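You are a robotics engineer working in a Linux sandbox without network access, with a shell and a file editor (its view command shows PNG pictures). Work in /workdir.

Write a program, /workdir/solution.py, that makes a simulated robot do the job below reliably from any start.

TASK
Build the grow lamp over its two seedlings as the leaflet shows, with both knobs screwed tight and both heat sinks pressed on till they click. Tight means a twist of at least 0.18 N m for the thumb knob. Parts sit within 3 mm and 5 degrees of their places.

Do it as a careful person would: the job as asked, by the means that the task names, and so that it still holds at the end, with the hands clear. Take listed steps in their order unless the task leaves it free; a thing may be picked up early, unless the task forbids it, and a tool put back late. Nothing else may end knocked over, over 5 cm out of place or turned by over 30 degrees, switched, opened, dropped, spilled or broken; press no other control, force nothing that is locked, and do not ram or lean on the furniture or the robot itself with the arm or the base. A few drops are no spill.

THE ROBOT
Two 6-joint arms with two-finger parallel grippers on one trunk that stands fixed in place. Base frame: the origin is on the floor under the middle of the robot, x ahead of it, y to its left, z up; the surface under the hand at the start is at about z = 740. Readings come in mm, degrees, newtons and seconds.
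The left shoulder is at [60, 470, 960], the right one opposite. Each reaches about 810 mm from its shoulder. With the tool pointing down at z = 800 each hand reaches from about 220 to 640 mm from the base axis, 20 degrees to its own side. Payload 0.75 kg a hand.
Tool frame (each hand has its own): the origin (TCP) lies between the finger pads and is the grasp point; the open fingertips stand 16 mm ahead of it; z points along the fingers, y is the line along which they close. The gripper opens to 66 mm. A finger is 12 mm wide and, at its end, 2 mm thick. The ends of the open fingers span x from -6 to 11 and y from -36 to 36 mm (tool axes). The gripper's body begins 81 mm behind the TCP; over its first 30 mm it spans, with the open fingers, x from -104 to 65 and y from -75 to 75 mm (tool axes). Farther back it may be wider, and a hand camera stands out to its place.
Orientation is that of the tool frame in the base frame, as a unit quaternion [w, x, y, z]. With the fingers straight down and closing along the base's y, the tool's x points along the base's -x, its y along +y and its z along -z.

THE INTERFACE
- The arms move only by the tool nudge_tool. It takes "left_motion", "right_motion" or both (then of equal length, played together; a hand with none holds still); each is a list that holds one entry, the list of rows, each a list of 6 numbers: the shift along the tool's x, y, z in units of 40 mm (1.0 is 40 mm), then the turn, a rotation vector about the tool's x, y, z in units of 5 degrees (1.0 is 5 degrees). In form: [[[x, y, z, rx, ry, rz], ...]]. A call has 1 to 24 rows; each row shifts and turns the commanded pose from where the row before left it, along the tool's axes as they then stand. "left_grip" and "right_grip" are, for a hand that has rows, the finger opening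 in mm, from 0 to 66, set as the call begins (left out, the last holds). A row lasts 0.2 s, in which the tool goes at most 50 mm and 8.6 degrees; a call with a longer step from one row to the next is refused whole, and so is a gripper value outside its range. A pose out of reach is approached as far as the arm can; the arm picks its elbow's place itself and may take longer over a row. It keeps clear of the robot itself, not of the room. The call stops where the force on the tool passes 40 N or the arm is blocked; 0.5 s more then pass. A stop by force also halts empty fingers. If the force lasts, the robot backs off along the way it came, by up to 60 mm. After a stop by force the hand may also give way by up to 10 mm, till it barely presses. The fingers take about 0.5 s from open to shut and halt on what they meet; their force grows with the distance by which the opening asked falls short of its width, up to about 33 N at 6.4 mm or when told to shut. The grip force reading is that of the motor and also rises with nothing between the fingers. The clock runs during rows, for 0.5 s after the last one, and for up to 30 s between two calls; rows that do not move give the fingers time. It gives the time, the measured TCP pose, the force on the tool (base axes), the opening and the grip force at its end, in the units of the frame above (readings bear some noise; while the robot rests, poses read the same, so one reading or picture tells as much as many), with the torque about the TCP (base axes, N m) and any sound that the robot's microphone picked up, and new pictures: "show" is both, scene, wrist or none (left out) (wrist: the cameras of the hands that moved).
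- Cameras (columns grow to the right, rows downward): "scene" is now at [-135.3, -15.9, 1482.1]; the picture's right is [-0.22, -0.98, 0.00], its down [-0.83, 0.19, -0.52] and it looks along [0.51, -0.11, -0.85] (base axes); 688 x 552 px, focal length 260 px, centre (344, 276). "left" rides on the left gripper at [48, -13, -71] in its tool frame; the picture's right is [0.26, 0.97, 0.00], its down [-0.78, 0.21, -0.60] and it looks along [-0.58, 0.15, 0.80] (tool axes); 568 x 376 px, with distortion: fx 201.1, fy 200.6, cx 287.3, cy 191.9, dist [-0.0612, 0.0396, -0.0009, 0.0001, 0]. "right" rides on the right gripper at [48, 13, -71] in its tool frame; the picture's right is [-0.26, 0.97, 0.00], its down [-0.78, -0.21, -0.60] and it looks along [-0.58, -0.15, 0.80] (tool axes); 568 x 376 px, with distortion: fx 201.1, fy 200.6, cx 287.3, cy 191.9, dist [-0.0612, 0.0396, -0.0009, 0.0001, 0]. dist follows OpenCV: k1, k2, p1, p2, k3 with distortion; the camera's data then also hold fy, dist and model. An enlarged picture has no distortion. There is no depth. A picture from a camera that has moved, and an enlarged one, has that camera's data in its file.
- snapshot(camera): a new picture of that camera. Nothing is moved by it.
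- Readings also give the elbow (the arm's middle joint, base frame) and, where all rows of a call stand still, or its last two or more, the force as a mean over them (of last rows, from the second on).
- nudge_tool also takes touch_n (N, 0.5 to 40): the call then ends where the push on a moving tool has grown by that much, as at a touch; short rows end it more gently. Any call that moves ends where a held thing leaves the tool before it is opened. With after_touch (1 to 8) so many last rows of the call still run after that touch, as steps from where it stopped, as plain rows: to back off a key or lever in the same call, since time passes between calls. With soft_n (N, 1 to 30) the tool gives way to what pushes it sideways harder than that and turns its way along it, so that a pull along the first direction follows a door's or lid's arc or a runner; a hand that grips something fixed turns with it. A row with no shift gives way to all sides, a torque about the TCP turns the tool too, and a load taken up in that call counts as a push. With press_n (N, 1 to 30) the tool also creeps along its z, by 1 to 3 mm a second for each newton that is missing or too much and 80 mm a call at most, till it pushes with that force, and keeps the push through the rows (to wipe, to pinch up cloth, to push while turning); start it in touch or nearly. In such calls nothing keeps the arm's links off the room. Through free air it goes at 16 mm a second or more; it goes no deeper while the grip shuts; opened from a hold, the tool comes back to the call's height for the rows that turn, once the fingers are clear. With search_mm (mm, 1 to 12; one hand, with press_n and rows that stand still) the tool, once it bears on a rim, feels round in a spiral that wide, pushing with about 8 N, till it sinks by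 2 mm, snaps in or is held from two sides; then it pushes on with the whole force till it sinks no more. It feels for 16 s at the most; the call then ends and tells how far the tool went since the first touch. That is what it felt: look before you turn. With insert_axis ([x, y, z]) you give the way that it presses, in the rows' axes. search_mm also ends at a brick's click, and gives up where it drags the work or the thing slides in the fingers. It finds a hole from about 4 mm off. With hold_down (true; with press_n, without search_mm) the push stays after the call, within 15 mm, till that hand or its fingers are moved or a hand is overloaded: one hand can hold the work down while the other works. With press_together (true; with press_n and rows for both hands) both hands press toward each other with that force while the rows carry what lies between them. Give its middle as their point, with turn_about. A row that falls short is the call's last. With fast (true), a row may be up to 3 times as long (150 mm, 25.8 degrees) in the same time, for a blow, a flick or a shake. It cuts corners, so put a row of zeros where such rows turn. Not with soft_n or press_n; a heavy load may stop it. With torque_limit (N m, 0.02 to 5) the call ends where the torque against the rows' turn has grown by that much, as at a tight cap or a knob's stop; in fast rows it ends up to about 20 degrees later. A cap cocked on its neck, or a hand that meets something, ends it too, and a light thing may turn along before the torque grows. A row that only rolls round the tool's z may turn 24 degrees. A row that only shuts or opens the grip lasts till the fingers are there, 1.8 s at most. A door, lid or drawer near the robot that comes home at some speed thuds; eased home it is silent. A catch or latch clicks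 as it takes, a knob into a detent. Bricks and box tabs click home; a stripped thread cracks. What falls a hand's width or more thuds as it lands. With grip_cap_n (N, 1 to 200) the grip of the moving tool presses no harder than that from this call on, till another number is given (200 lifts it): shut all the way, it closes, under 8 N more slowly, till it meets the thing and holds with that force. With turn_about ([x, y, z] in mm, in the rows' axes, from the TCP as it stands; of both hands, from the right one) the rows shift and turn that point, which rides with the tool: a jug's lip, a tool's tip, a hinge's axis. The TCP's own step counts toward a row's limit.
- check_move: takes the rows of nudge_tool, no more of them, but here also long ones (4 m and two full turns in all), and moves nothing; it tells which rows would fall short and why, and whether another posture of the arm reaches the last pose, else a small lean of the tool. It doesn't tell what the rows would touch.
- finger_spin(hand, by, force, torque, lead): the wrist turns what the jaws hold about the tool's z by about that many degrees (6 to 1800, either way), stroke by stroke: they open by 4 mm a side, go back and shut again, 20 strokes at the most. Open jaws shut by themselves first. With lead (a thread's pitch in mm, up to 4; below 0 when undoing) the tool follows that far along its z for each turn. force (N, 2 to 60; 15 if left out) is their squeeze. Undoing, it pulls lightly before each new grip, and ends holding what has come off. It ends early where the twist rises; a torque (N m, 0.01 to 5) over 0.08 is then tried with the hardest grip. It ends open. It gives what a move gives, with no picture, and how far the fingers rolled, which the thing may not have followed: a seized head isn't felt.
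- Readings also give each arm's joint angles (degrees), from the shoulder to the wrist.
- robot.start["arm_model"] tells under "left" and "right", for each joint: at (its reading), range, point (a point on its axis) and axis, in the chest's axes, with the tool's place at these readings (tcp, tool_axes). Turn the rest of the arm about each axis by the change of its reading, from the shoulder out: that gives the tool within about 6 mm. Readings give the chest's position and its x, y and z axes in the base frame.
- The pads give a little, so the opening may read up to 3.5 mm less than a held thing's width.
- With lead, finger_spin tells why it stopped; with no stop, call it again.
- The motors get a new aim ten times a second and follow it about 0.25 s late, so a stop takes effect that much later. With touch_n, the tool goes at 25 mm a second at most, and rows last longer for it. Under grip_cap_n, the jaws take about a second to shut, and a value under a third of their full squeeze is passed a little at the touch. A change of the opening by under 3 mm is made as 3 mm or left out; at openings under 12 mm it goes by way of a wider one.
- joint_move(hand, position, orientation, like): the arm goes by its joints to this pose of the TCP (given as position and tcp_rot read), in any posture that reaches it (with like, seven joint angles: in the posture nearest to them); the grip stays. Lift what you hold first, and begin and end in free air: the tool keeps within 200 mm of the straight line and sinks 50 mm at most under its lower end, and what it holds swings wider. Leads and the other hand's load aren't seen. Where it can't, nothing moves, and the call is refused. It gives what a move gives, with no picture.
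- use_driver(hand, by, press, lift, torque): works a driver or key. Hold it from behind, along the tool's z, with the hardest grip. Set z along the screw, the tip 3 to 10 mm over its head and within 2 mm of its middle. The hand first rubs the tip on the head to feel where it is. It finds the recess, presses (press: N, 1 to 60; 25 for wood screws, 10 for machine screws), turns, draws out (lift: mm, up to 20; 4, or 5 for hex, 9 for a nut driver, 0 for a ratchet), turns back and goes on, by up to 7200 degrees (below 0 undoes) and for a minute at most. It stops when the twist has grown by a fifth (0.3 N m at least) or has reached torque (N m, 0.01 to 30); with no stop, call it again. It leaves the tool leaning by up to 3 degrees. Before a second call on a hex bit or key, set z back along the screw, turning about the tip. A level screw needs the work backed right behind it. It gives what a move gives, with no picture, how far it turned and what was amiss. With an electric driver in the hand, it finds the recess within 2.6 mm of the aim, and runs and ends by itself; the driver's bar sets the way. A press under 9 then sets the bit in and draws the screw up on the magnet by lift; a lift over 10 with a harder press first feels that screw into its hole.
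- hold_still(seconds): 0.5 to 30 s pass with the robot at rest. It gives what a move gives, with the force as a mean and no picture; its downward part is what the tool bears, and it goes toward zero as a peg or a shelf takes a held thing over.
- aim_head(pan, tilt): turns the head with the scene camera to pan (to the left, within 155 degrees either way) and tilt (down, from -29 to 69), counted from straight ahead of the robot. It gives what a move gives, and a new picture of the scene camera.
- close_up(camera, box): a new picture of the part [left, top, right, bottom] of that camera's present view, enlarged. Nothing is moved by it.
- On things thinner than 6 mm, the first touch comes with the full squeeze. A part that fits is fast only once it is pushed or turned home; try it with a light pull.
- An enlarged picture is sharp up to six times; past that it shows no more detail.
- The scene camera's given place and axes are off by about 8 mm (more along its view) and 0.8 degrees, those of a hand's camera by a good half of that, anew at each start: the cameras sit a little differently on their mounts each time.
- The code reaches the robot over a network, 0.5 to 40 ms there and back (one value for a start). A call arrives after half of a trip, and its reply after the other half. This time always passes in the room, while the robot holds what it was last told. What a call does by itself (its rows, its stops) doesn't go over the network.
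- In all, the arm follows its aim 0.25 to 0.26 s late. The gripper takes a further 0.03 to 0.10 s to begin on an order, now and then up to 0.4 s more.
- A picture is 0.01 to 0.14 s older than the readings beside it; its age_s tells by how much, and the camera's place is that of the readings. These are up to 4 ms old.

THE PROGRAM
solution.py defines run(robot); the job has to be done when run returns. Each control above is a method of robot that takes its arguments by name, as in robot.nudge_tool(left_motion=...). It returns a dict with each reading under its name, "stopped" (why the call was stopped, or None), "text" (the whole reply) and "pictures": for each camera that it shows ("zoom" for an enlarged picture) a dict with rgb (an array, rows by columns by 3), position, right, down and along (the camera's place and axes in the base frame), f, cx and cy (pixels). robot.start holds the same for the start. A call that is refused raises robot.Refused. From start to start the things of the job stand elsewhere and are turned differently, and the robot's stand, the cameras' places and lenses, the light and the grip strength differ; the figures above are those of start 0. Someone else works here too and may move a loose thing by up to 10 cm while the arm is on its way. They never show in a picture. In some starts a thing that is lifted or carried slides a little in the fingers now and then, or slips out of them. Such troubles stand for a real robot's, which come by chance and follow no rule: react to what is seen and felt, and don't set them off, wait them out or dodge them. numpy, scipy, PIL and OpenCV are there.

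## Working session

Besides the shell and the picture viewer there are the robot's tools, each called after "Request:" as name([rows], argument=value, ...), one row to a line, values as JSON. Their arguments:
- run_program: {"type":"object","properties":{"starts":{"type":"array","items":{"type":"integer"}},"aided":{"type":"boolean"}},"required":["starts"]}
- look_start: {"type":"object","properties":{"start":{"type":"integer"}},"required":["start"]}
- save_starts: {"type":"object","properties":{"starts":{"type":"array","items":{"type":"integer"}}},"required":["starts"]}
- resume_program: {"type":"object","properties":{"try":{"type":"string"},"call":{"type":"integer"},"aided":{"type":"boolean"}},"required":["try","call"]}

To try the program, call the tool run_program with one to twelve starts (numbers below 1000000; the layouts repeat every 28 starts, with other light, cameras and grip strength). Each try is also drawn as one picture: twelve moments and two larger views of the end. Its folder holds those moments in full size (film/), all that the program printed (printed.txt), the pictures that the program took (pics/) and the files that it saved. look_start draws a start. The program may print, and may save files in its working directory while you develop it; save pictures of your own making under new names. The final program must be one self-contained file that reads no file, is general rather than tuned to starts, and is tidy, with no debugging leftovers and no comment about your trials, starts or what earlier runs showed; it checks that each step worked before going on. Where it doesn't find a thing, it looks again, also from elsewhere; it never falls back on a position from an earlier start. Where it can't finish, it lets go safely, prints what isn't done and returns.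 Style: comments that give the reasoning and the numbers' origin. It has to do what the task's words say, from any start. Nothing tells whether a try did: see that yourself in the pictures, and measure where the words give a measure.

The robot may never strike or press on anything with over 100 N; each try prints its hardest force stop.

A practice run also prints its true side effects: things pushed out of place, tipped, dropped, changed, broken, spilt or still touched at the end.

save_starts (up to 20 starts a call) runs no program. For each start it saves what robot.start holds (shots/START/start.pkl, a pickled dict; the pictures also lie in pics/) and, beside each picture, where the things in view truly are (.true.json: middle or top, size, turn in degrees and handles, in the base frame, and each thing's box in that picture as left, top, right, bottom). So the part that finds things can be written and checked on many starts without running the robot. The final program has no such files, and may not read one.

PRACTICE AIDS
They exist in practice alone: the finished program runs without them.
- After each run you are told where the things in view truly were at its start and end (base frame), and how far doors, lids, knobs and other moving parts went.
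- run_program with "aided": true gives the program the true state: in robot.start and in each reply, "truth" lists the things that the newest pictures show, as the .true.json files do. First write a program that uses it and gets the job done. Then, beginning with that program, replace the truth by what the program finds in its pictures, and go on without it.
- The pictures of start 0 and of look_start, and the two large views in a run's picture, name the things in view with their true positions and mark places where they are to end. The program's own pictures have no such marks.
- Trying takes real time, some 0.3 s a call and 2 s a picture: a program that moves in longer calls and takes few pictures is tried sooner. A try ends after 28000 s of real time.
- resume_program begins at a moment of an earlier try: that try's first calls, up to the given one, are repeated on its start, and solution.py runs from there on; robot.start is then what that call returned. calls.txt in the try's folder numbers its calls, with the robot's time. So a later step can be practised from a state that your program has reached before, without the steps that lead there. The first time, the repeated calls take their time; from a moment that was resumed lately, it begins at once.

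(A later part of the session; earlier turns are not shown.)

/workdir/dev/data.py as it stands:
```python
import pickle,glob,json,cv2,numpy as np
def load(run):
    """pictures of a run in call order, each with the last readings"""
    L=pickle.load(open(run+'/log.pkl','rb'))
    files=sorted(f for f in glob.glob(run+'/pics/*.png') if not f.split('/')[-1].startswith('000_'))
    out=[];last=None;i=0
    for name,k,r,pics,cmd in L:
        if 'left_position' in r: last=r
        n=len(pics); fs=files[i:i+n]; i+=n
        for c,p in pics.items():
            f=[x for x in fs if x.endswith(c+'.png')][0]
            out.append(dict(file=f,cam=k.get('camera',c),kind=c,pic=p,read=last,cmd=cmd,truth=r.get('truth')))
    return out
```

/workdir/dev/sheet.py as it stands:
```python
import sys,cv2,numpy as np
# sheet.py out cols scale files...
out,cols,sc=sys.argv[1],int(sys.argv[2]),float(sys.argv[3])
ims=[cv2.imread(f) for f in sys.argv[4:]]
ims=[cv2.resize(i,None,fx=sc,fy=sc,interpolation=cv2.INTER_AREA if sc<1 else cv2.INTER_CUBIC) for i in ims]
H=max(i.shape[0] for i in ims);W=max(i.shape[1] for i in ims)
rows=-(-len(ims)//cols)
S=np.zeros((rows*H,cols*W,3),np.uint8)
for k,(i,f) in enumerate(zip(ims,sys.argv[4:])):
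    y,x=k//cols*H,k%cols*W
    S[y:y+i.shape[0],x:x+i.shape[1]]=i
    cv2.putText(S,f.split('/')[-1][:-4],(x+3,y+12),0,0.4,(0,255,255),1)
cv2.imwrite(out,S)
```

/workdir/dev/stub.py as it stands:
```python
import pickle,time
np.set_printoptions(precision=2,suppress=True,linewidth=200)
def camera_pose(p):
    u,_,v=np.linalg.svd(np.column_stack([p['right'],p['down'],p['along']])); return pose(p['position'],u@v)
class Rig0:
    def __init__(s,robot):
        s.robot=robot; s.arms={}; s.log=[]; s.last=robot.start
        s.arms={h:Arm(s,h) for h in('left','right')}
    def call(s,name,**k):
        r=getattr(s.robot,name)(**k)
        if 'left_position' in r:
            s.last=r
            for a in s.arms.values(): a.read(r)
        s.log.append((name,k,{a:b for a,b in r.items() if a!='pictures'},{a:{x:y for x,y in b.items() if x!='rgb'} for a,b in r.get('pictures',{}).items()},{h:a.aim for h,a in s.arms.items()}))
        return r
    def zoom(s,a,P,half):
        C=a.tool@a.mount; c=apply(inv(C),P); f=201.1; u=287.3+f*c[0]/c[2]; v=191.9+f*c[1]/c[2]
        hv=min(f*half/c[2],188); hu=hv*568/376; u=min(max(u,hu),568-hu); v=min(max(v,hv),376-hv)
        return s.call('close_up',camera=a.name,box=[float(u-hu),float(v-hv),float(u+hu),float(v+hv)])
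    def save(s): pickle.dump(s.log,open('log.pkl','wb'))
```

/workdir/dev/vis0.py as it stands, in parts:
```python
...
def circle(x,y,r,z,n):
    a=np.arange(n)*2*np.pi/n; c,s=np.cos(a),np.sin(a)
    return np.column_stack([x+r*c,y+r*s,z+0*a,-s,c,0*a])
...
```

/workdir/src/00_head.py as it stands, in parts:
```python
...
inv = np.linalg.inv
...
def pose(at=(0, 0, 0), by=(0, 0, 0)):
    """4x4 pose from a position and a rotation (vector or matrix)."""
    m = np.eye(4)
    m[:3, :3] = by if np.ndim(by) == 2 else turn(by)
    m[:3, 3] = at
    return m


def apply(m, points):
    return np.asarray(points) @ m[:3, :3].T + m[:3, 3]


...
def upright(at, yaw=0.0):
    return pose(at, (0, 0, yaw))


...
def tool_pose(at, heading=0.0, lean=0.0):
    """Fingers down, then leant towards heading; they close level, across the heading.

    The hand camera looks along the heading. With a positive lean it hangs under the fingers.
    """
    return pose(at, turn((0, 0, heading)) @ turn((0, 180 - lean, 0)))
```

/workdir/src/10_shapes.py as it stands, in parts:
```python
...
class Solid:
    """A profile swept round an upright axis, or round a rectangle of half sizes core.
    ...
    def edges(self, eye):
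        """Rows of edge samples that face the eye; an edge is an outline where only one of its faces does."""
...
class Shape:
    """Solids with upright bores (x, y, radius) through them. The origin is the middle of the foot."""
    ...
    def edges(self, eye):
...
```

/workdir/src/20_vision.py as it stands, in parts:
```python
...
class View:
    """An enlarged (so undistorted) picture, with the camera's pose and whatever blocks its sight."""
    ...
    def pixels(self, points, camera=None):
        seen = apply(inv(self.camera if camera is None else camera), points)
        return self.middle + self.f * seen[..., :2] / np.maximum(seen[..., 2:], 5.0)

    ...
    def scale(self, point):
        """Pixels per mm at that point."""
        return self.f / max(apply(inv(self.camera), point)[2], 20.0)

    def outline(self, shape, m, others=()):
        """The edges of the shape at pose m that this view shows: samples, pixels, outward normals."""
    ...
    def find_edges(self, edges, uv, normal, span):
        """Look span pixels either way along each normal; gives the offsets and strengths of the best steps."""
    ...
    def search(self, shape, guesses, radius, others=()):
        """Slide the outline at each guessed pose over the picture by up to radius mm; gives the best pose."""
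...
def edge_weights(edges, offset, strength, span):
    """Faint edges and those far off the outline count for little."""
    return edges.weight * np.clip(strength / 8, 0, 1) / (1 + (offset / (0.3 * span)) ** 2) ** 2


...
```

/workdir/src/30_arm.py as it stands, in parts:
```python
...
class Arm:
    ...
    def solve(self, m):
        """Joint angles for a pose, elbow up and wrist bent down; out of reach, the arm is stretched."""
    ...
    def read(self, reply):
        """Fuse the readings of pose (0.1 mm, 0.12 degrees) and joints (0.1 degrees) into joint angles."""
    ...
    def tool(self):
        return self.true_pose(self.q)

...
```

View /workdir/pics/a.png

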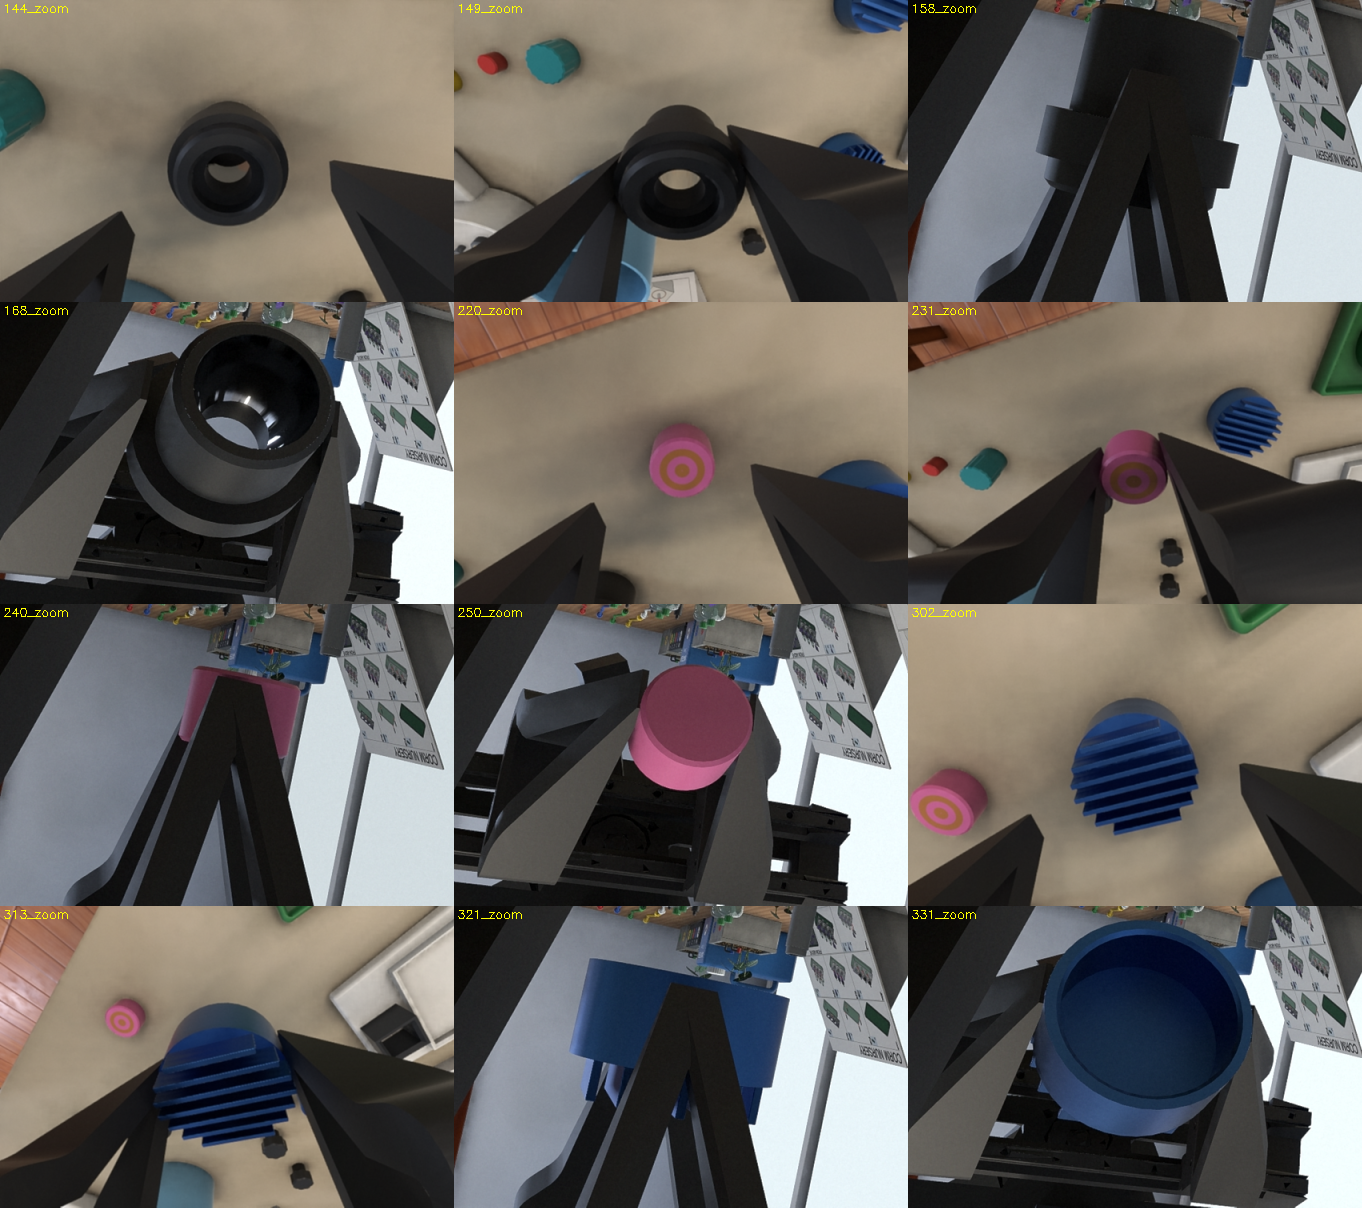

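View /workdir/pics/b.png

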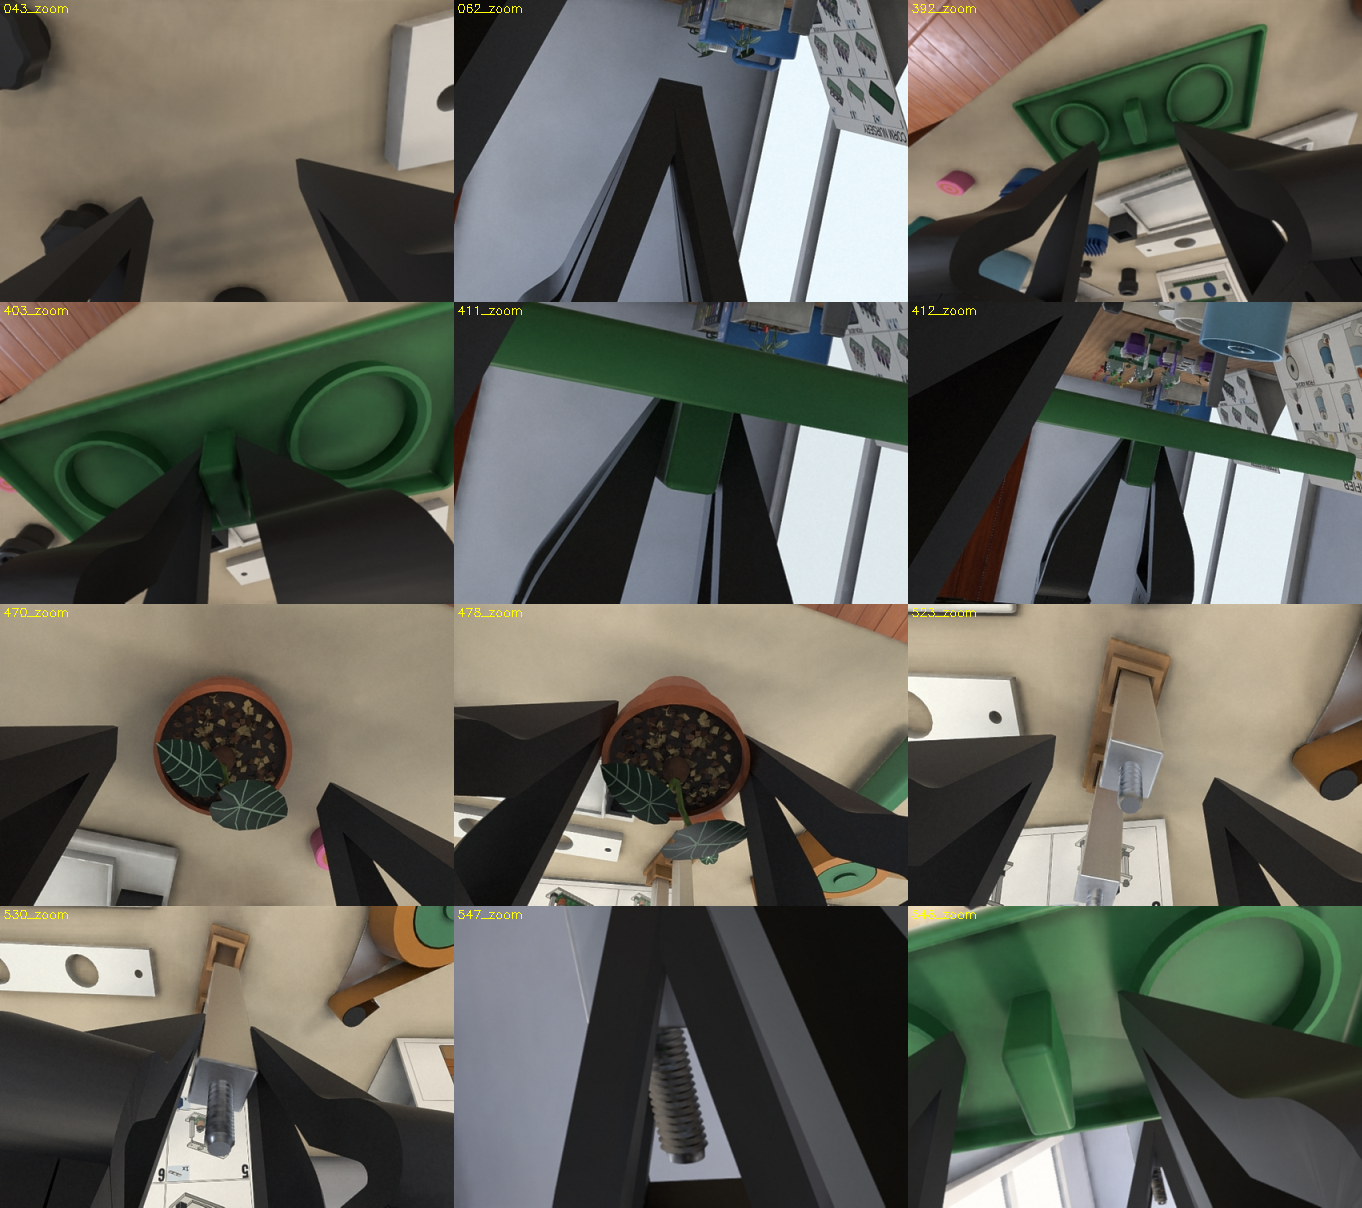

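View /workdir/pics/c.png

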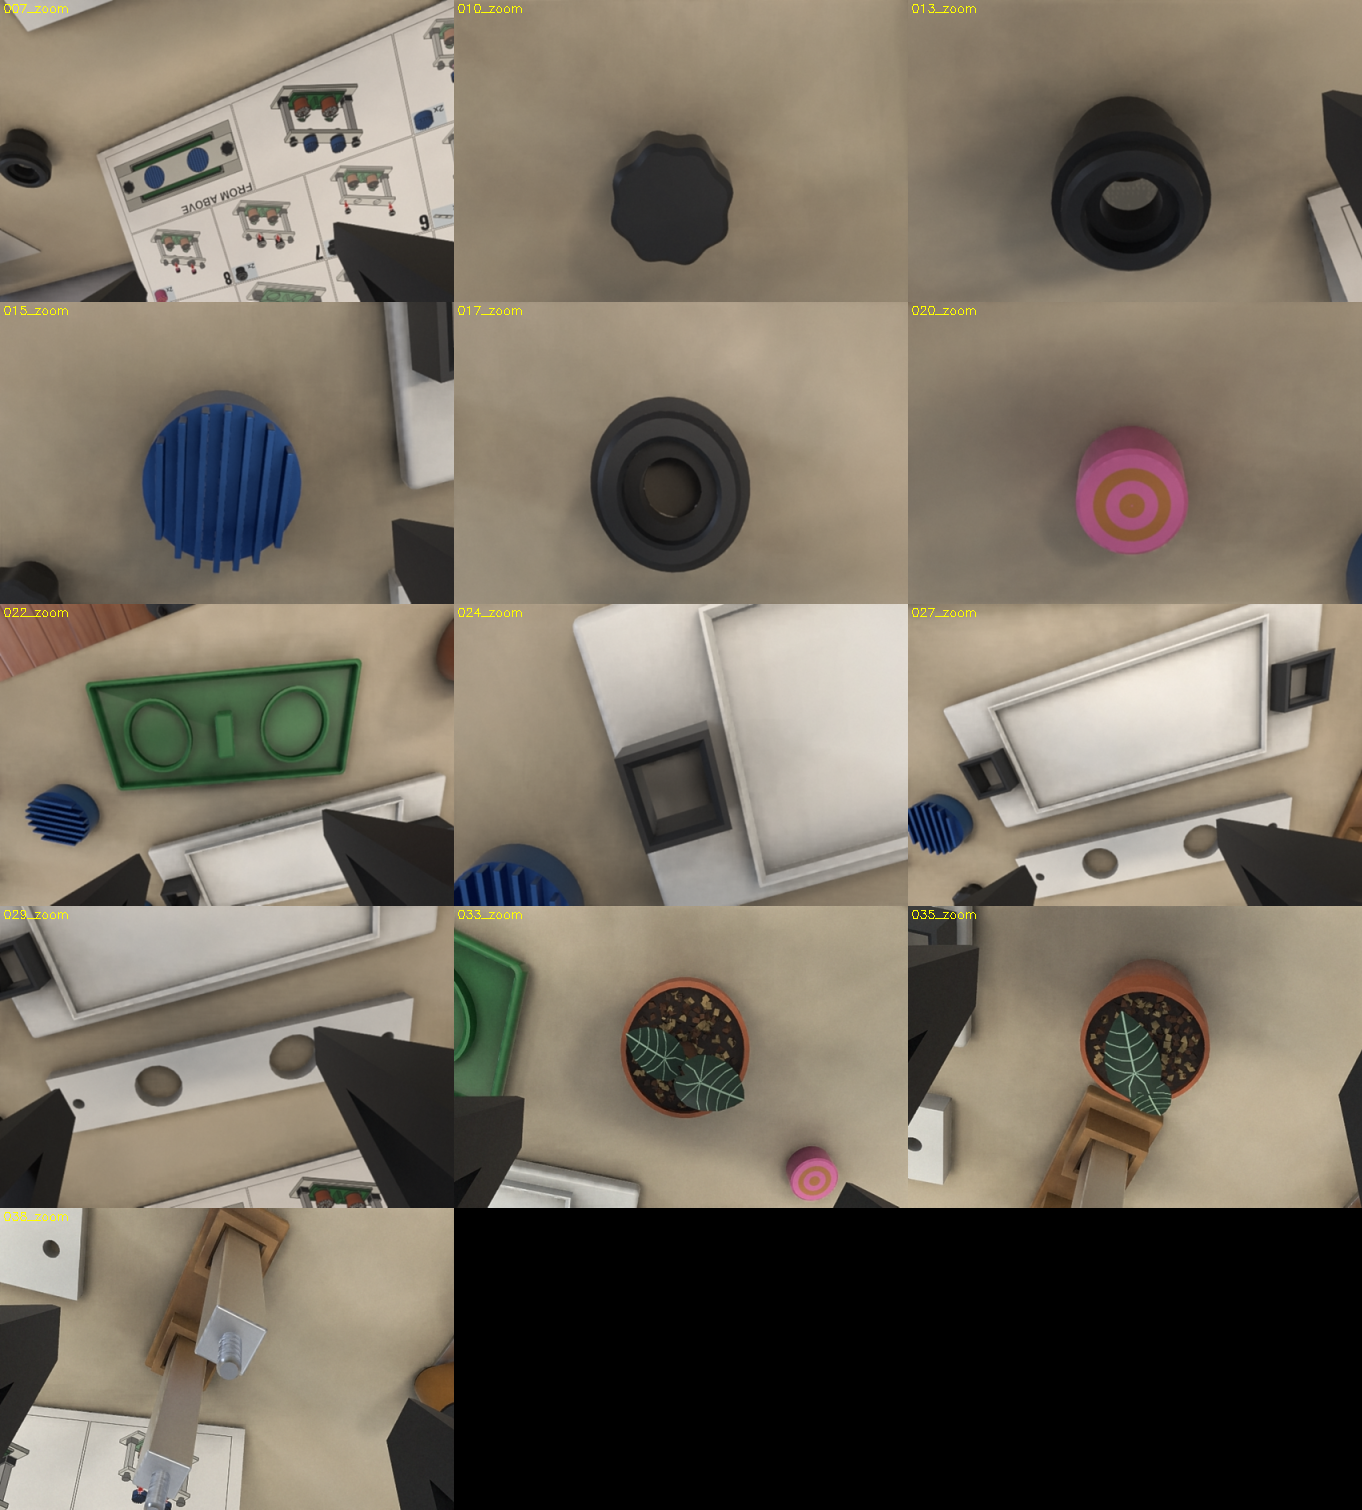

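```bash
cd /workdir && cat > dev/base.py <<'EOF'
import sys,pickle,glob,json,os
ROOT='/workdir/'
def src(*names):
    return ''.join(open(f).read() for n in names for f in sorted(glob.glob(ROOT+'src/%s*.py'%n)))
exec(src('00','10','20','30')); exec(open(ROOT+'dev/stub.py').read())
import data
from scipy.spatial import cKDTree
class Fake:
    def __init__(s,n=0): s.start=pickle.load(open(ROOT+'shots/%d/start.pkl'%n,'rb'))
def truth(n): return json.load(open(ROOT+'shots/%d/pics/000_scene.true.json'%n))['things']
def rig0():
    g=Rig0(Fake(0)); R,L=g.arms['right'],g.arms['left']
    R.zero=np.array([-0.62,0.08,-0.17,1.75,0.34,-0.05]); L.zero=np.array([-0.15,0.39,-0.33,0.51,-0.34,-2.33])
    R.mount=R.mount@pose((3.85,2.17,1.84),(.1,.58,.01)); L.mount=L.mount@pose((0,0,0))
    R.mount=pose((3.85,2.17,1.84),(.1,.58,.01))@R.nominal_mount; L.mount=pose((-3.12,1.02,-3.02),(-.12,.02,.07))@L.nominal_mount
    return g
def views_of(run):
    g=rig0(); out={}
    for d in data.load(ROOT+'runs/'+run):
        if d['kind']!='zoom' or d['cam']=='scene': continue
        for a in g.arms.values(): a.read(d['read'])
        a=g.arms[d['cam']]; p=dict(d['pic'],rgb=cv2.imread(d['file'])[...,::-1].copy())
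        v=View(p,a.tool@a.mount); v.tools={h:b.tool for h,b in g.arms.items()}; v.cam=d['cam']; v.gaps={h:b.gap for h,b in g.arms.items()}
        out[int(d['file'].split('/')[-1][:3])]=v
    return out
def draw(v,items,k=2,gamma=0.6,others=(),crop=True):
    im=(255*(v.rgb[...,::-1]/255.)**gamma).astype(np.uint8); im[v.blocked>0]=im[v.blocked>0]*.7+(0,0,50)
    im=cv2.resize(im,None,fx=k,fy=k,interpolation=cv2.INTER_CUBIC); U=[]
    for shape,m in items:
        e,uv,n=v.outline(shape,m,others); U.append(uv)
        for p,h in zip(uv,e.hue): cv2.circle(im,tuple(np.round(((p+.5)*k-.5)*16).astype(int)),16,(0,255,0) if h.any() else (0,255,255),-1,cv2.LINE_AA,4)
    U=np.vstack(U)
    if crop and len(U):
        a=np.maximum((U.min(0)-15)*k,0).astype(int); b=((U.max(0)+15)*k).astype(int); im=im[a[1]:b[1],a[0]:b[0]]
    return im
def sheet(ims,name='a',cols=3,cell=460):
    rows=-(-len(ims)//cols); S=np.zeros((rows*cell,cols*cell,3),np.uint8)
    for i,im in enumerate(ims):
        s=cell/max(im.shape[:2]); im=cv2.resize(im,None,fx=s,fy=s,interpolation=cv2.INTER_AREA if s<1 else cv2.INTER_CUBIC)[:cell,:cell]
        S[i//cols*cell:i//cols*cell+im.shape[0],i%cols*cell:i%cols*cell+im.shape[1]]=im
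    cv2.imwrite(ROOT+'pics/%s.png'%name,S)
def fit_dims(make,D,obs,free,spans=(1.5,1,.7,.5,.4,.4),prior=1.0):
    """obs: list of [view,pose,freedom]; refines dims D[k] for k in free and the poses"""
    D0=dict(D)
    for sp in spans:
        S=make(D); Sd=[make({**D,k:D[k]+.03}) for k in free]; n=len(free); N=n+6*len(obs)
        A=np.zeros((N,N)); b=np.zeros(N)
        for i,k in enumerate(free): A[i,i]+=1/prior**2; b[i]-=(D[k]-D0[k])/prior**2
        for j,o in enumerate(obs):
            v,m,fr=o[:3]; e,uv,nm=v.outline(S,m); span=max(2,sp*v.scale(m[:3,3])); off,st=v.find_edges(e,uv,nm,span); eye=apply(inv(m),v.camera[:3,3])
            J=np.zeros((len(uv),N))
            for i,s in enumerate(Sd):
                q=s.edges(eye).at; d,ix=cKDTree(q).query(e.at); J[:,i]=np.where(d<.1,((v.pixels(apply(m,q[ix]))-uv)*nm).sum(1)/.03,0)
            for i,d in enumerate(.01*np.eye(6)): J[:,n+6*j+i]=((v.pixels(apply(m@pose(d[:3],d[3:]),e.at))-uv)*nm).sum(1)/.01
            w=edge_weights(e,off,st,2*span)/(.5*span)**2
            A+=J.T@(w[:,None]*J); b+=J.T@(w*off); s=slice(n+6*j,n+6*j+6); A[s,s]+=np.diag(1/np.square(fr,dtype=float))
        x=np.linalg.solve(A,b)
        for i,k in enumerate(free): D[k]+=x[i]
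        for j,o in enumerate(obs): o[1]=o[1]@pose(x[n+6*j:n+6*j+3],x[n+6*j+3:n+6*j+6])
    sd=np.sqrt(np.diag(inv(A)))
    print({k:'%.2f+-%.2f'%(D[k],sd[i]) for i,k in enumerate(free)})
EOF
cat > dev/d1.py <<'EOF'
exec(open('base.py').read())
V5,V8=views_of('005_start0'),views_of('008_start0')
def shade(D):
    return Shape(Solid(BLACK,[(D['ib'],0,0,.5),(D['b']-D['bc'],0,1,.3),(D['b'],D['bc'],1,.2,1),(D['b'],D['z1'],0,0),(23,D['z1'],1,.5,1),(23,D['z2'],1,.5),(D['n'],D['z2'],0,.3,1),(D['n'],44-D['nz'],1,.3),(D['n']-D['nc'],44,1,.5),(D['t']+D['tc'],44,0,.5),(D['t'],44-D['tc'],0,.5),(D['t'],D['f'],0,.2),(D['h'],D['f'],1,.5),(D['h'],D['hz'],1,.5)]))
D=dict(ib=14.5,b=17.7,bc=.8,z1=25,z2=36,n=20.3,nz=1.5,nc=1.5,t=13.4,tc=.8,f=34,h=9,hz=26)
F=(5,5,5,3,3,.01)
S=shade(D); g=inv(tool_pose((366,-366,771)))@pose((366,-366,740))
obs=[[V5[13],pose((663,-270,740)),F],[V5[17],pose((366,-366,740)),F],[V8[144],pose((366,-366,740)),F]]+[[V8[i],V8[i].tools['right']@g,F] for i in(149,158,168)]
for o in obs:
    o[1]=o[0].search(S,[o[1]],8); o[1],sh=fit([o[0]],S,o[1],F); print(sh,o[1][:3,3])
fit_dims(shade,D,obs,list(D))
sheet([draw(o[0],[(shade(D),o[1])],3,.45) for o in obs])
EOF
cd dev && time python3 d1.py
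```

```text
0.6061437191442677 [ 662.94 -269.66  738.45]
0.5827225130890052 [ 365.9  -363.65  741.3 ]
0.5747816593886463 [ 365.4  -364.62  739.16]
0.5841821449970042 [ 366.02 -366.32  840.63]
0.2337098175499566 [325.46 -10.14 954.57]
0.33997050147492625 [325.47  20.53 971.15]
{'ib': '14.84+-0.11', 'b': '18.06+-0.07', 'bc': '1.03+-0.13', 'z1': '25.20+-0.11', 'z2': '36.78+-0.11', 'n': '20.07+-0.04', 'nz': '1.81+-0.11', 'nc': '1.52+-0.05', 't': '13.33+-0.04', 'tc': '1.25+-0.05', 'f': '34.79+-0.32', 'h': '8.78+-0.07', 'hz': '26.09+-0.21'}
real	0m3.990s
user	0m3.592s
sys	0m0.435s
```

View /workdir/pics/a.png

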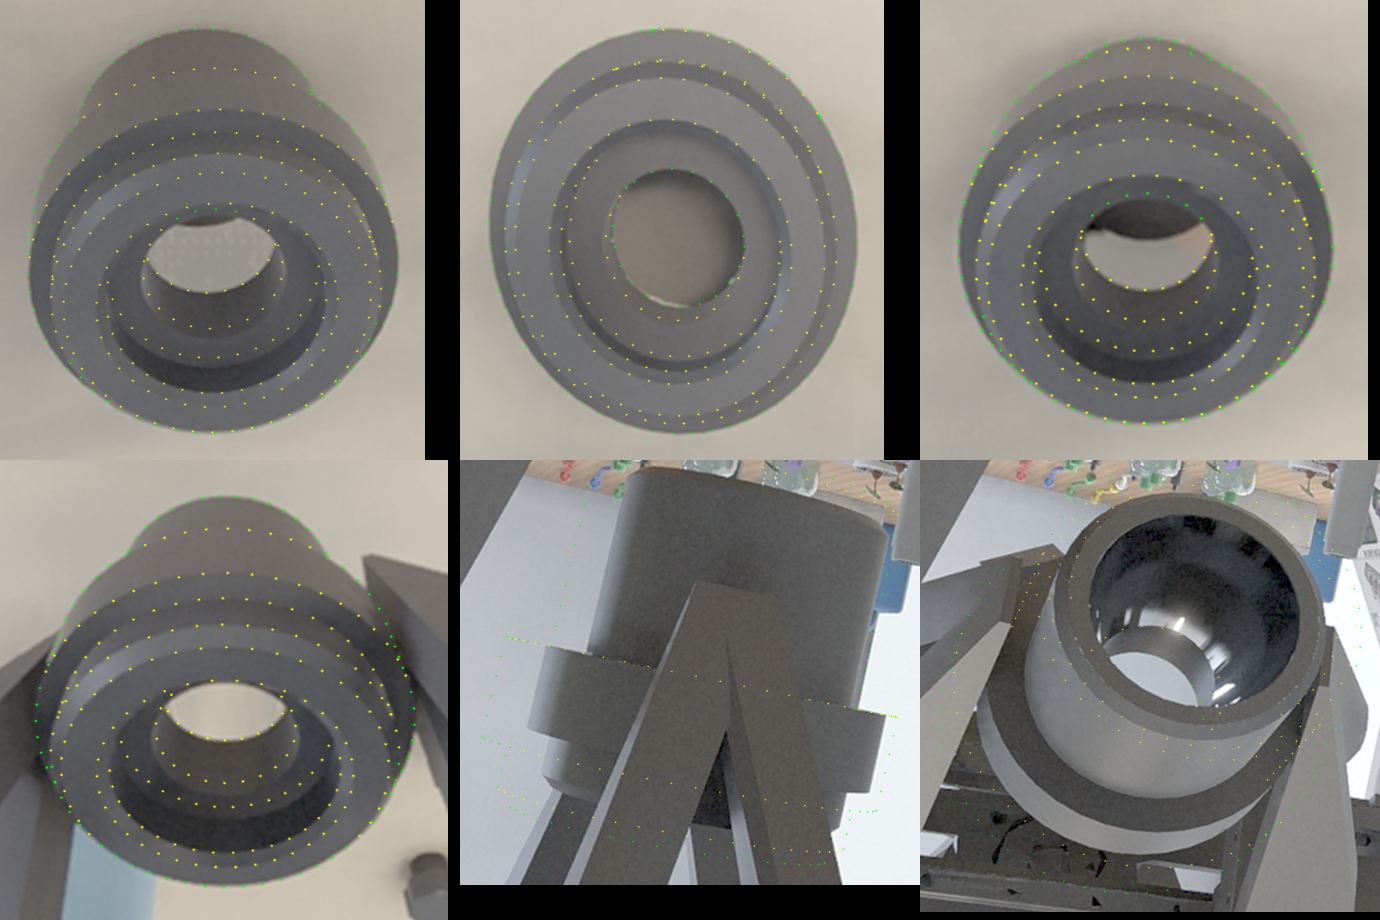

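```bash
cd /workdir/dev && cat > d1.py <<'EOF'
exec(open('base.py').read())
V5,V8=views_of('005_start0'),views_of('008_start0')
F=(5,5,5,3,3,.01); out=[]
def run(make,D,obs,free=None,show=None):
    S=make(D)
    for o in obs:
        if o[0].camera[2,2]<-.6: o[1]=o[0].search(S,[o[1]],8)
        o[1],sh=fit([o[0]],S,o[1],o[2],(5,4,3,2,1.5,1) if o[0].camera[2,2]>=-.6 else (2.5,1.5,1)); print('%.2f'%sh,o[1][:3,3],end=' ')
    print(); fit_dims(make,D,obs,free or list(D))
    out.extend(draw(o[0],[(make(D),o[1])],2,.5) for i,o in enumerate(obs) if show is None or i in show)
def shade(D):
    return Shape(Solid(BLACK,[(D['ib'],0,0,.5),(D['b']-D['bc'],0,1,.3),(D['b'],D['bc'],1,.2,1),(D['b'],D['z1'],0,0),(23,D['z1'],1,.5,1),(23,D['z2'],1,.5),(D['n'],D['z2'],0,.3,1),(D['n'],44-D['nz'],1,.3),(D['n']-D['nc'],44,1,.5),(D['t']+D['tc'],44,0,.5),(D['t'],44-D['tc'],0,.5),(D['t'],D['f'],0,.2),(D['h'],D['f'],1,.5),(D['h'],D['hz'],1,.5)]))
D=dict(ib=14.5,b=17.9,bc=1,z1=26,z2=36,n=20.,nz=1.5,nc=1.5,t=13.4,tc=1.2,f=34,h=9,hz=26)
g=inv(tool_pose((366,-366,771)))@pose((366,-366,740))
run(shade,D,[[V5[13],pose((663,-270,740)),F],[V5[17],pose((366,-366,740)),F],[V8[144],pose((366,-366,740)),F]]+[[V8[i],V8[i].tools['right']@g,F] for i in(149,158,168)],show=(4,5))
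def module(D):
    return Shape(Solid(PINK,[(0,0),(13-D['b'],0,1,.3),(13,D['b'],1,.2,1),(13,18-D['t'],1,.3),(13-D['t'],18,1,.3),(D['r1'],18,0,1),(D['r2'],18,0,1),(D['r3'],18,0,1),(0,18)]))
g=inv(tool_pose((293,-300,758)))@pose((293,-300,740))
run(module,dict(b=1,t=.5,r1=9,r2=6,r3=3),[[V5[20],pose((293,-300,740)),F],[V8[220],pose((293,-300,740)),F]]+[[V8[i],V8[i].tools['right']@g,F] for i in(231,240,250)],show=(0,2,3,4))
def sink(D):
    cup=Solid(BLUE,[(0,D['d']),(D['c'],D['d'],0,.3),(D['c'],D['cc'],0,.5),(D['c']+D['cc'],0,0,.5),(24,0,1,.5,1),(24,D['h'],1,.3),(0,D['h'])])
    w=D['w']
    return Shape(cup,*[Solid(BLUE,[(0,D['h']-1),(w,D['h']-1,0,0,.5),(w,31,1,.6),(0,31)],at=(k*D['p'],0),core=(0,D['l%d'%abs(k)]-w)) for k in range(-3,4)])
g=inv(tool_pose((340,-228,759),-30))@upright((340,-228,740),150); G=(5,5,5,3,3,10)
run(sink,dict(d=17,c=20.4,cc=1,h=21,w=1,p=6,l0=22.5,l1=21.7,l2=19,l3=14),[[V5[15],upright((475,-232,740),-110),G],[V8[302],upright((340,-228,740),150),G]]+[[V8[i],V8[i].tools['right']@g,G] for i in(313,321,331)])
sheet(out,cols=4,cell=380)
EOF
time python3 d1.py
```

```text
0.73 [ 662.59 -269.62  739.88] 0.78 [ 365.77 -364.47  741.01] 0.75 [ 365.35 -364.62  740.14] 0.62 [ 366.02 -366.26  841.16] 0.65 [331.15 -40.26 954.13] 0.56 [329.66 -13.03 971.26] 
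{'ib': '13.79+-0.08', 'b': '17.88+-0.05', 'bc': '1.43+-0.09', 'z1': '25.94+-0.07', 'z2': '36.96+-0.08', 'n': '20.06+-0.04', 'nz': '1.66+-0.10', 'nc': '1.49+-0.05', 't': '13.37+-0.04', 'tc': '1.22+-0.05', 'f': '36.39+-0.24', 'h': '8.76+-0.06', 'hz': '26.35+-0.18'}
0.96 [ 292.17 -298.51  739.83] 0.95 [ 292.34 -298.44  740.08] 0.85 [ 295.1  -301.83  839.24] 0.69 [331.12 -39.2  967.02] 0.83 [329.82 -23.19 976.23] 
{'b': '0.98+-0.08', 't': '1.00+-0.08', 'r1': '8.96+-0.04', 'r2': '6.04+-0.04', 'r3': '2.92+-0.04'}
0.88 [ 474.45 -231.23  740.23] 0.81 [ 340.22 -227.28  740.13] 0.76 [ 337.94 -228.69  840.51] 0.57 [328.91 -40.37 968.11] 0.81 [328.33 -23.02 976.77] 
{'d': '17.35+-0.63', 'c': '20.50+-0.06', 'cc': '1.02+-0.06', 'h': '22.11+-0.06', 'w': '1.01+-0.02', 'p': '6.06+-0.01', 'l0': '23.79+-0.07', 'l1': '22.70+-0.06', 'l2': '19.81+-0.05', 'l3': '14.08+-0.06'}
real	0m8.002s
user	0m7.788s
sys	0m0.332s
```

View /workdir/pics/a.png

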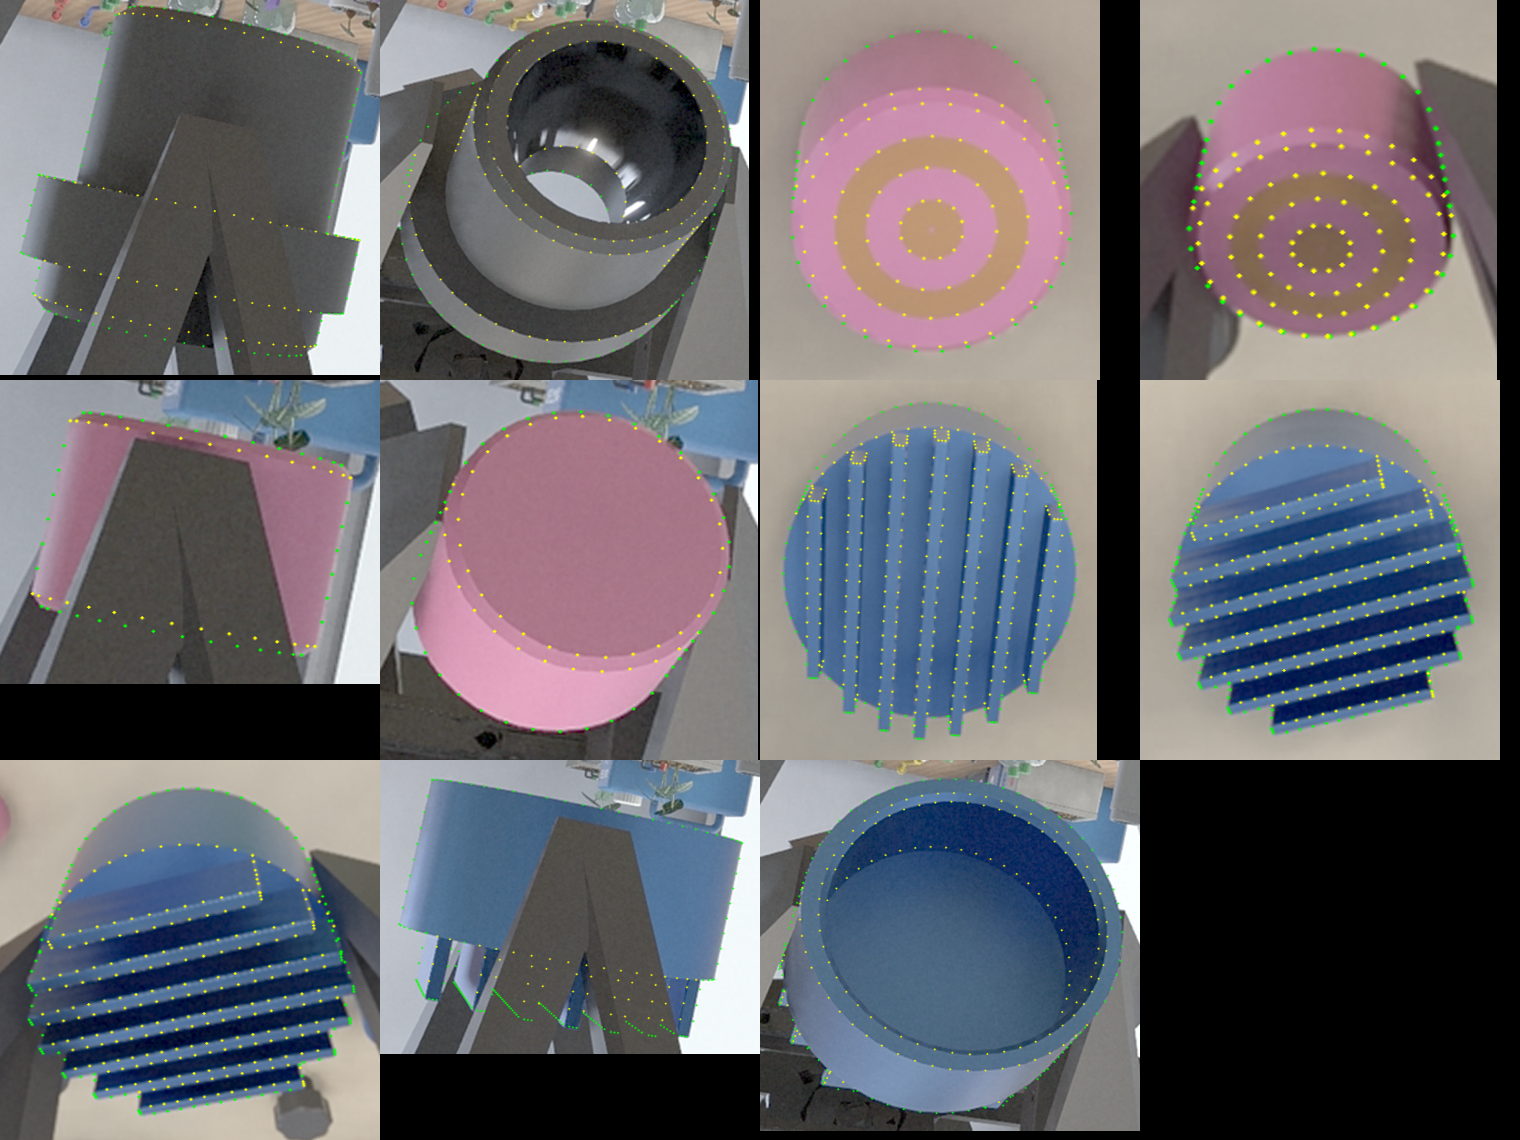

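```bash
cd /workdir/dev && cat > d2.py <<'EOF'
exec(open('d1.py').read().split('def shade')[0])
G=(5,5,5,3,3,3)
def saucer(D):
    x,y=95-D['w'],38-D['w']; f=D['f']
    tray=Solid(GREEN,[(0,0),(D['w']+5,0,1,0),(D['w']+5,D['h'],1,.3),(5,D['h'],.5,.5),(5,f,0,.3),(0,f)],core=(x-5,y-5),spacing=4)
    rings=[Solid(GREEN,[(D['ri'],f),(D['ro'],f,.3,.3),(D['ro'],D['rh'],1,.7),(D['ri'],D['rh'],1,.7)],at=(s*D['rx'],0)) for s in(-1,1)]
    fin=Solid(GREEN,[(0,f),(D['fx'],f,0,0,.3),(D['fx'],33,.5,.5),(0,33)],core=(0,D['fy']-D['fx']))
    return Shape(tray,*rings,fin)
g=inv(tool_pose((315,-71,766),-12))@upright((315,-71,740),-102)
run(saucer,dict(w=3,h=12.,f=3.,ri=21.,ro=24.,rh=11.,rx=52.,fx=6.,fy=15.),[[V5[22],upright((315,-71,740),-102),G],[V8[392],upright((315,-71,740),-102),G]]+[[V8[i],V8[i].tools['right']@g,G] for i in(403,411,412)],show=(0,2,3))
def pot(D):
    return Shape(Solid(CLAY,[(0,0),(D['r0'],0,1,0,1),(D['r1'],D['z1']),(D['r2'],D['z1'],1,.3,1),(D['r2'],D['h'],1,.5),(D['ri'],D['h'],0,1),(D['ri'],D['h']-4),(0,D['h']-4)]))
g=inv(tool_pose((309,104,783)))@pose((309,104,740))
run(pot,dict(r0=19.,r1=24.,z1=40.,r2=26.5,h=50.,ri=24.),[[V5[33],pose((309,104,740)),F],[V5[35],pose((457,178,740)),F],[V8[470],pose((309,104,740)),F]]+[[V8[i],V8[i].tools['left']@g,F] for i in(478,487)],show=(1,3,4))
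def post(D):
    return Shape(Solid(STEEL,[(0,0),(10,0,.5,.5,.6),(10,D['h'],1,1),(0,D['h'])],core=(0,0)),Solid(STEEL,[(0,D['h']),(D['r'],D['h'],0,0,.5),(D['r'],D['z'],.5,0,1),(D['t'],164,1,.5),(0,164)],spacing=1.2))
g=inv(tool_pose((537,171,875),-14))@upright((537,171,750),-104)
run(post,dict(h=140.,r=3.5,z=162.,t=2.5),[[V5[38],upright((537,171,750),-104),G],[V8[523],upright((537,171,750),-104),G]]+[[V8[i],V8[i].tools['left']@g,G] for i in(530,547)])
sheet(out,cols=4,cell=380)
EOF
time python3 d2.py; cd ..; python3 dev/sheet.py pics/b.png 2 1.3 runs/008_start0/pics/{487,546,547}_zoom.png runs/005_start0/pics/038_zoom.png
```

```text
0.68 [315.12 -70.21 741.42] 0.51 [315.94 -69.85 740.44] 0.34 [317.56 -72.19 840.69] 0.49 [331.36 -78.78 961.89] 0.42 [334.59 -74.42 961.82] 
{'w': '2.57+-0.06', 'h': '12.88+-0.10', 'f': '2.53+-0.29', 'ri': '21.38+-0.07', 'ro': '23.94+-0.05', 'rh': '12.51+-0.08', 'rx': '51.94+-0.07', 'fx': '5.91+-0.09', 'fy': '15.44+-0.33'}
0.86 [310.24 103.33 739.16] 0.81 [456.8  175.76 739.64] 0.77 [309.62 103.05 739.35] 0.64 [308.91 103.08 839.12] 0.19 [331.22  39.32 945.32] 
{'r0': '20.12+-0.32', 'r1': '24.30+-0.42', 'z1': '38.43+-0.50', 'r2': '26.18+-0.27', 'h': '50.59+-0.54', 'ri': '24.08+-0.25'}
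0.82 [539.57 169.28 746.12] 0.81 [538.48 169.16 749.37] 0.35 [539.61 166.69 850.15] 0.56 [326.75  40.44 882.76] 
{'h': '139.59+-0.20', 'r': '3.54+-0.04', 'z': '162.73+-0.29', 't': '2.84+-0.09'}
real	0m6.324s
user	0m7.566s
sys	0m0.305s
```

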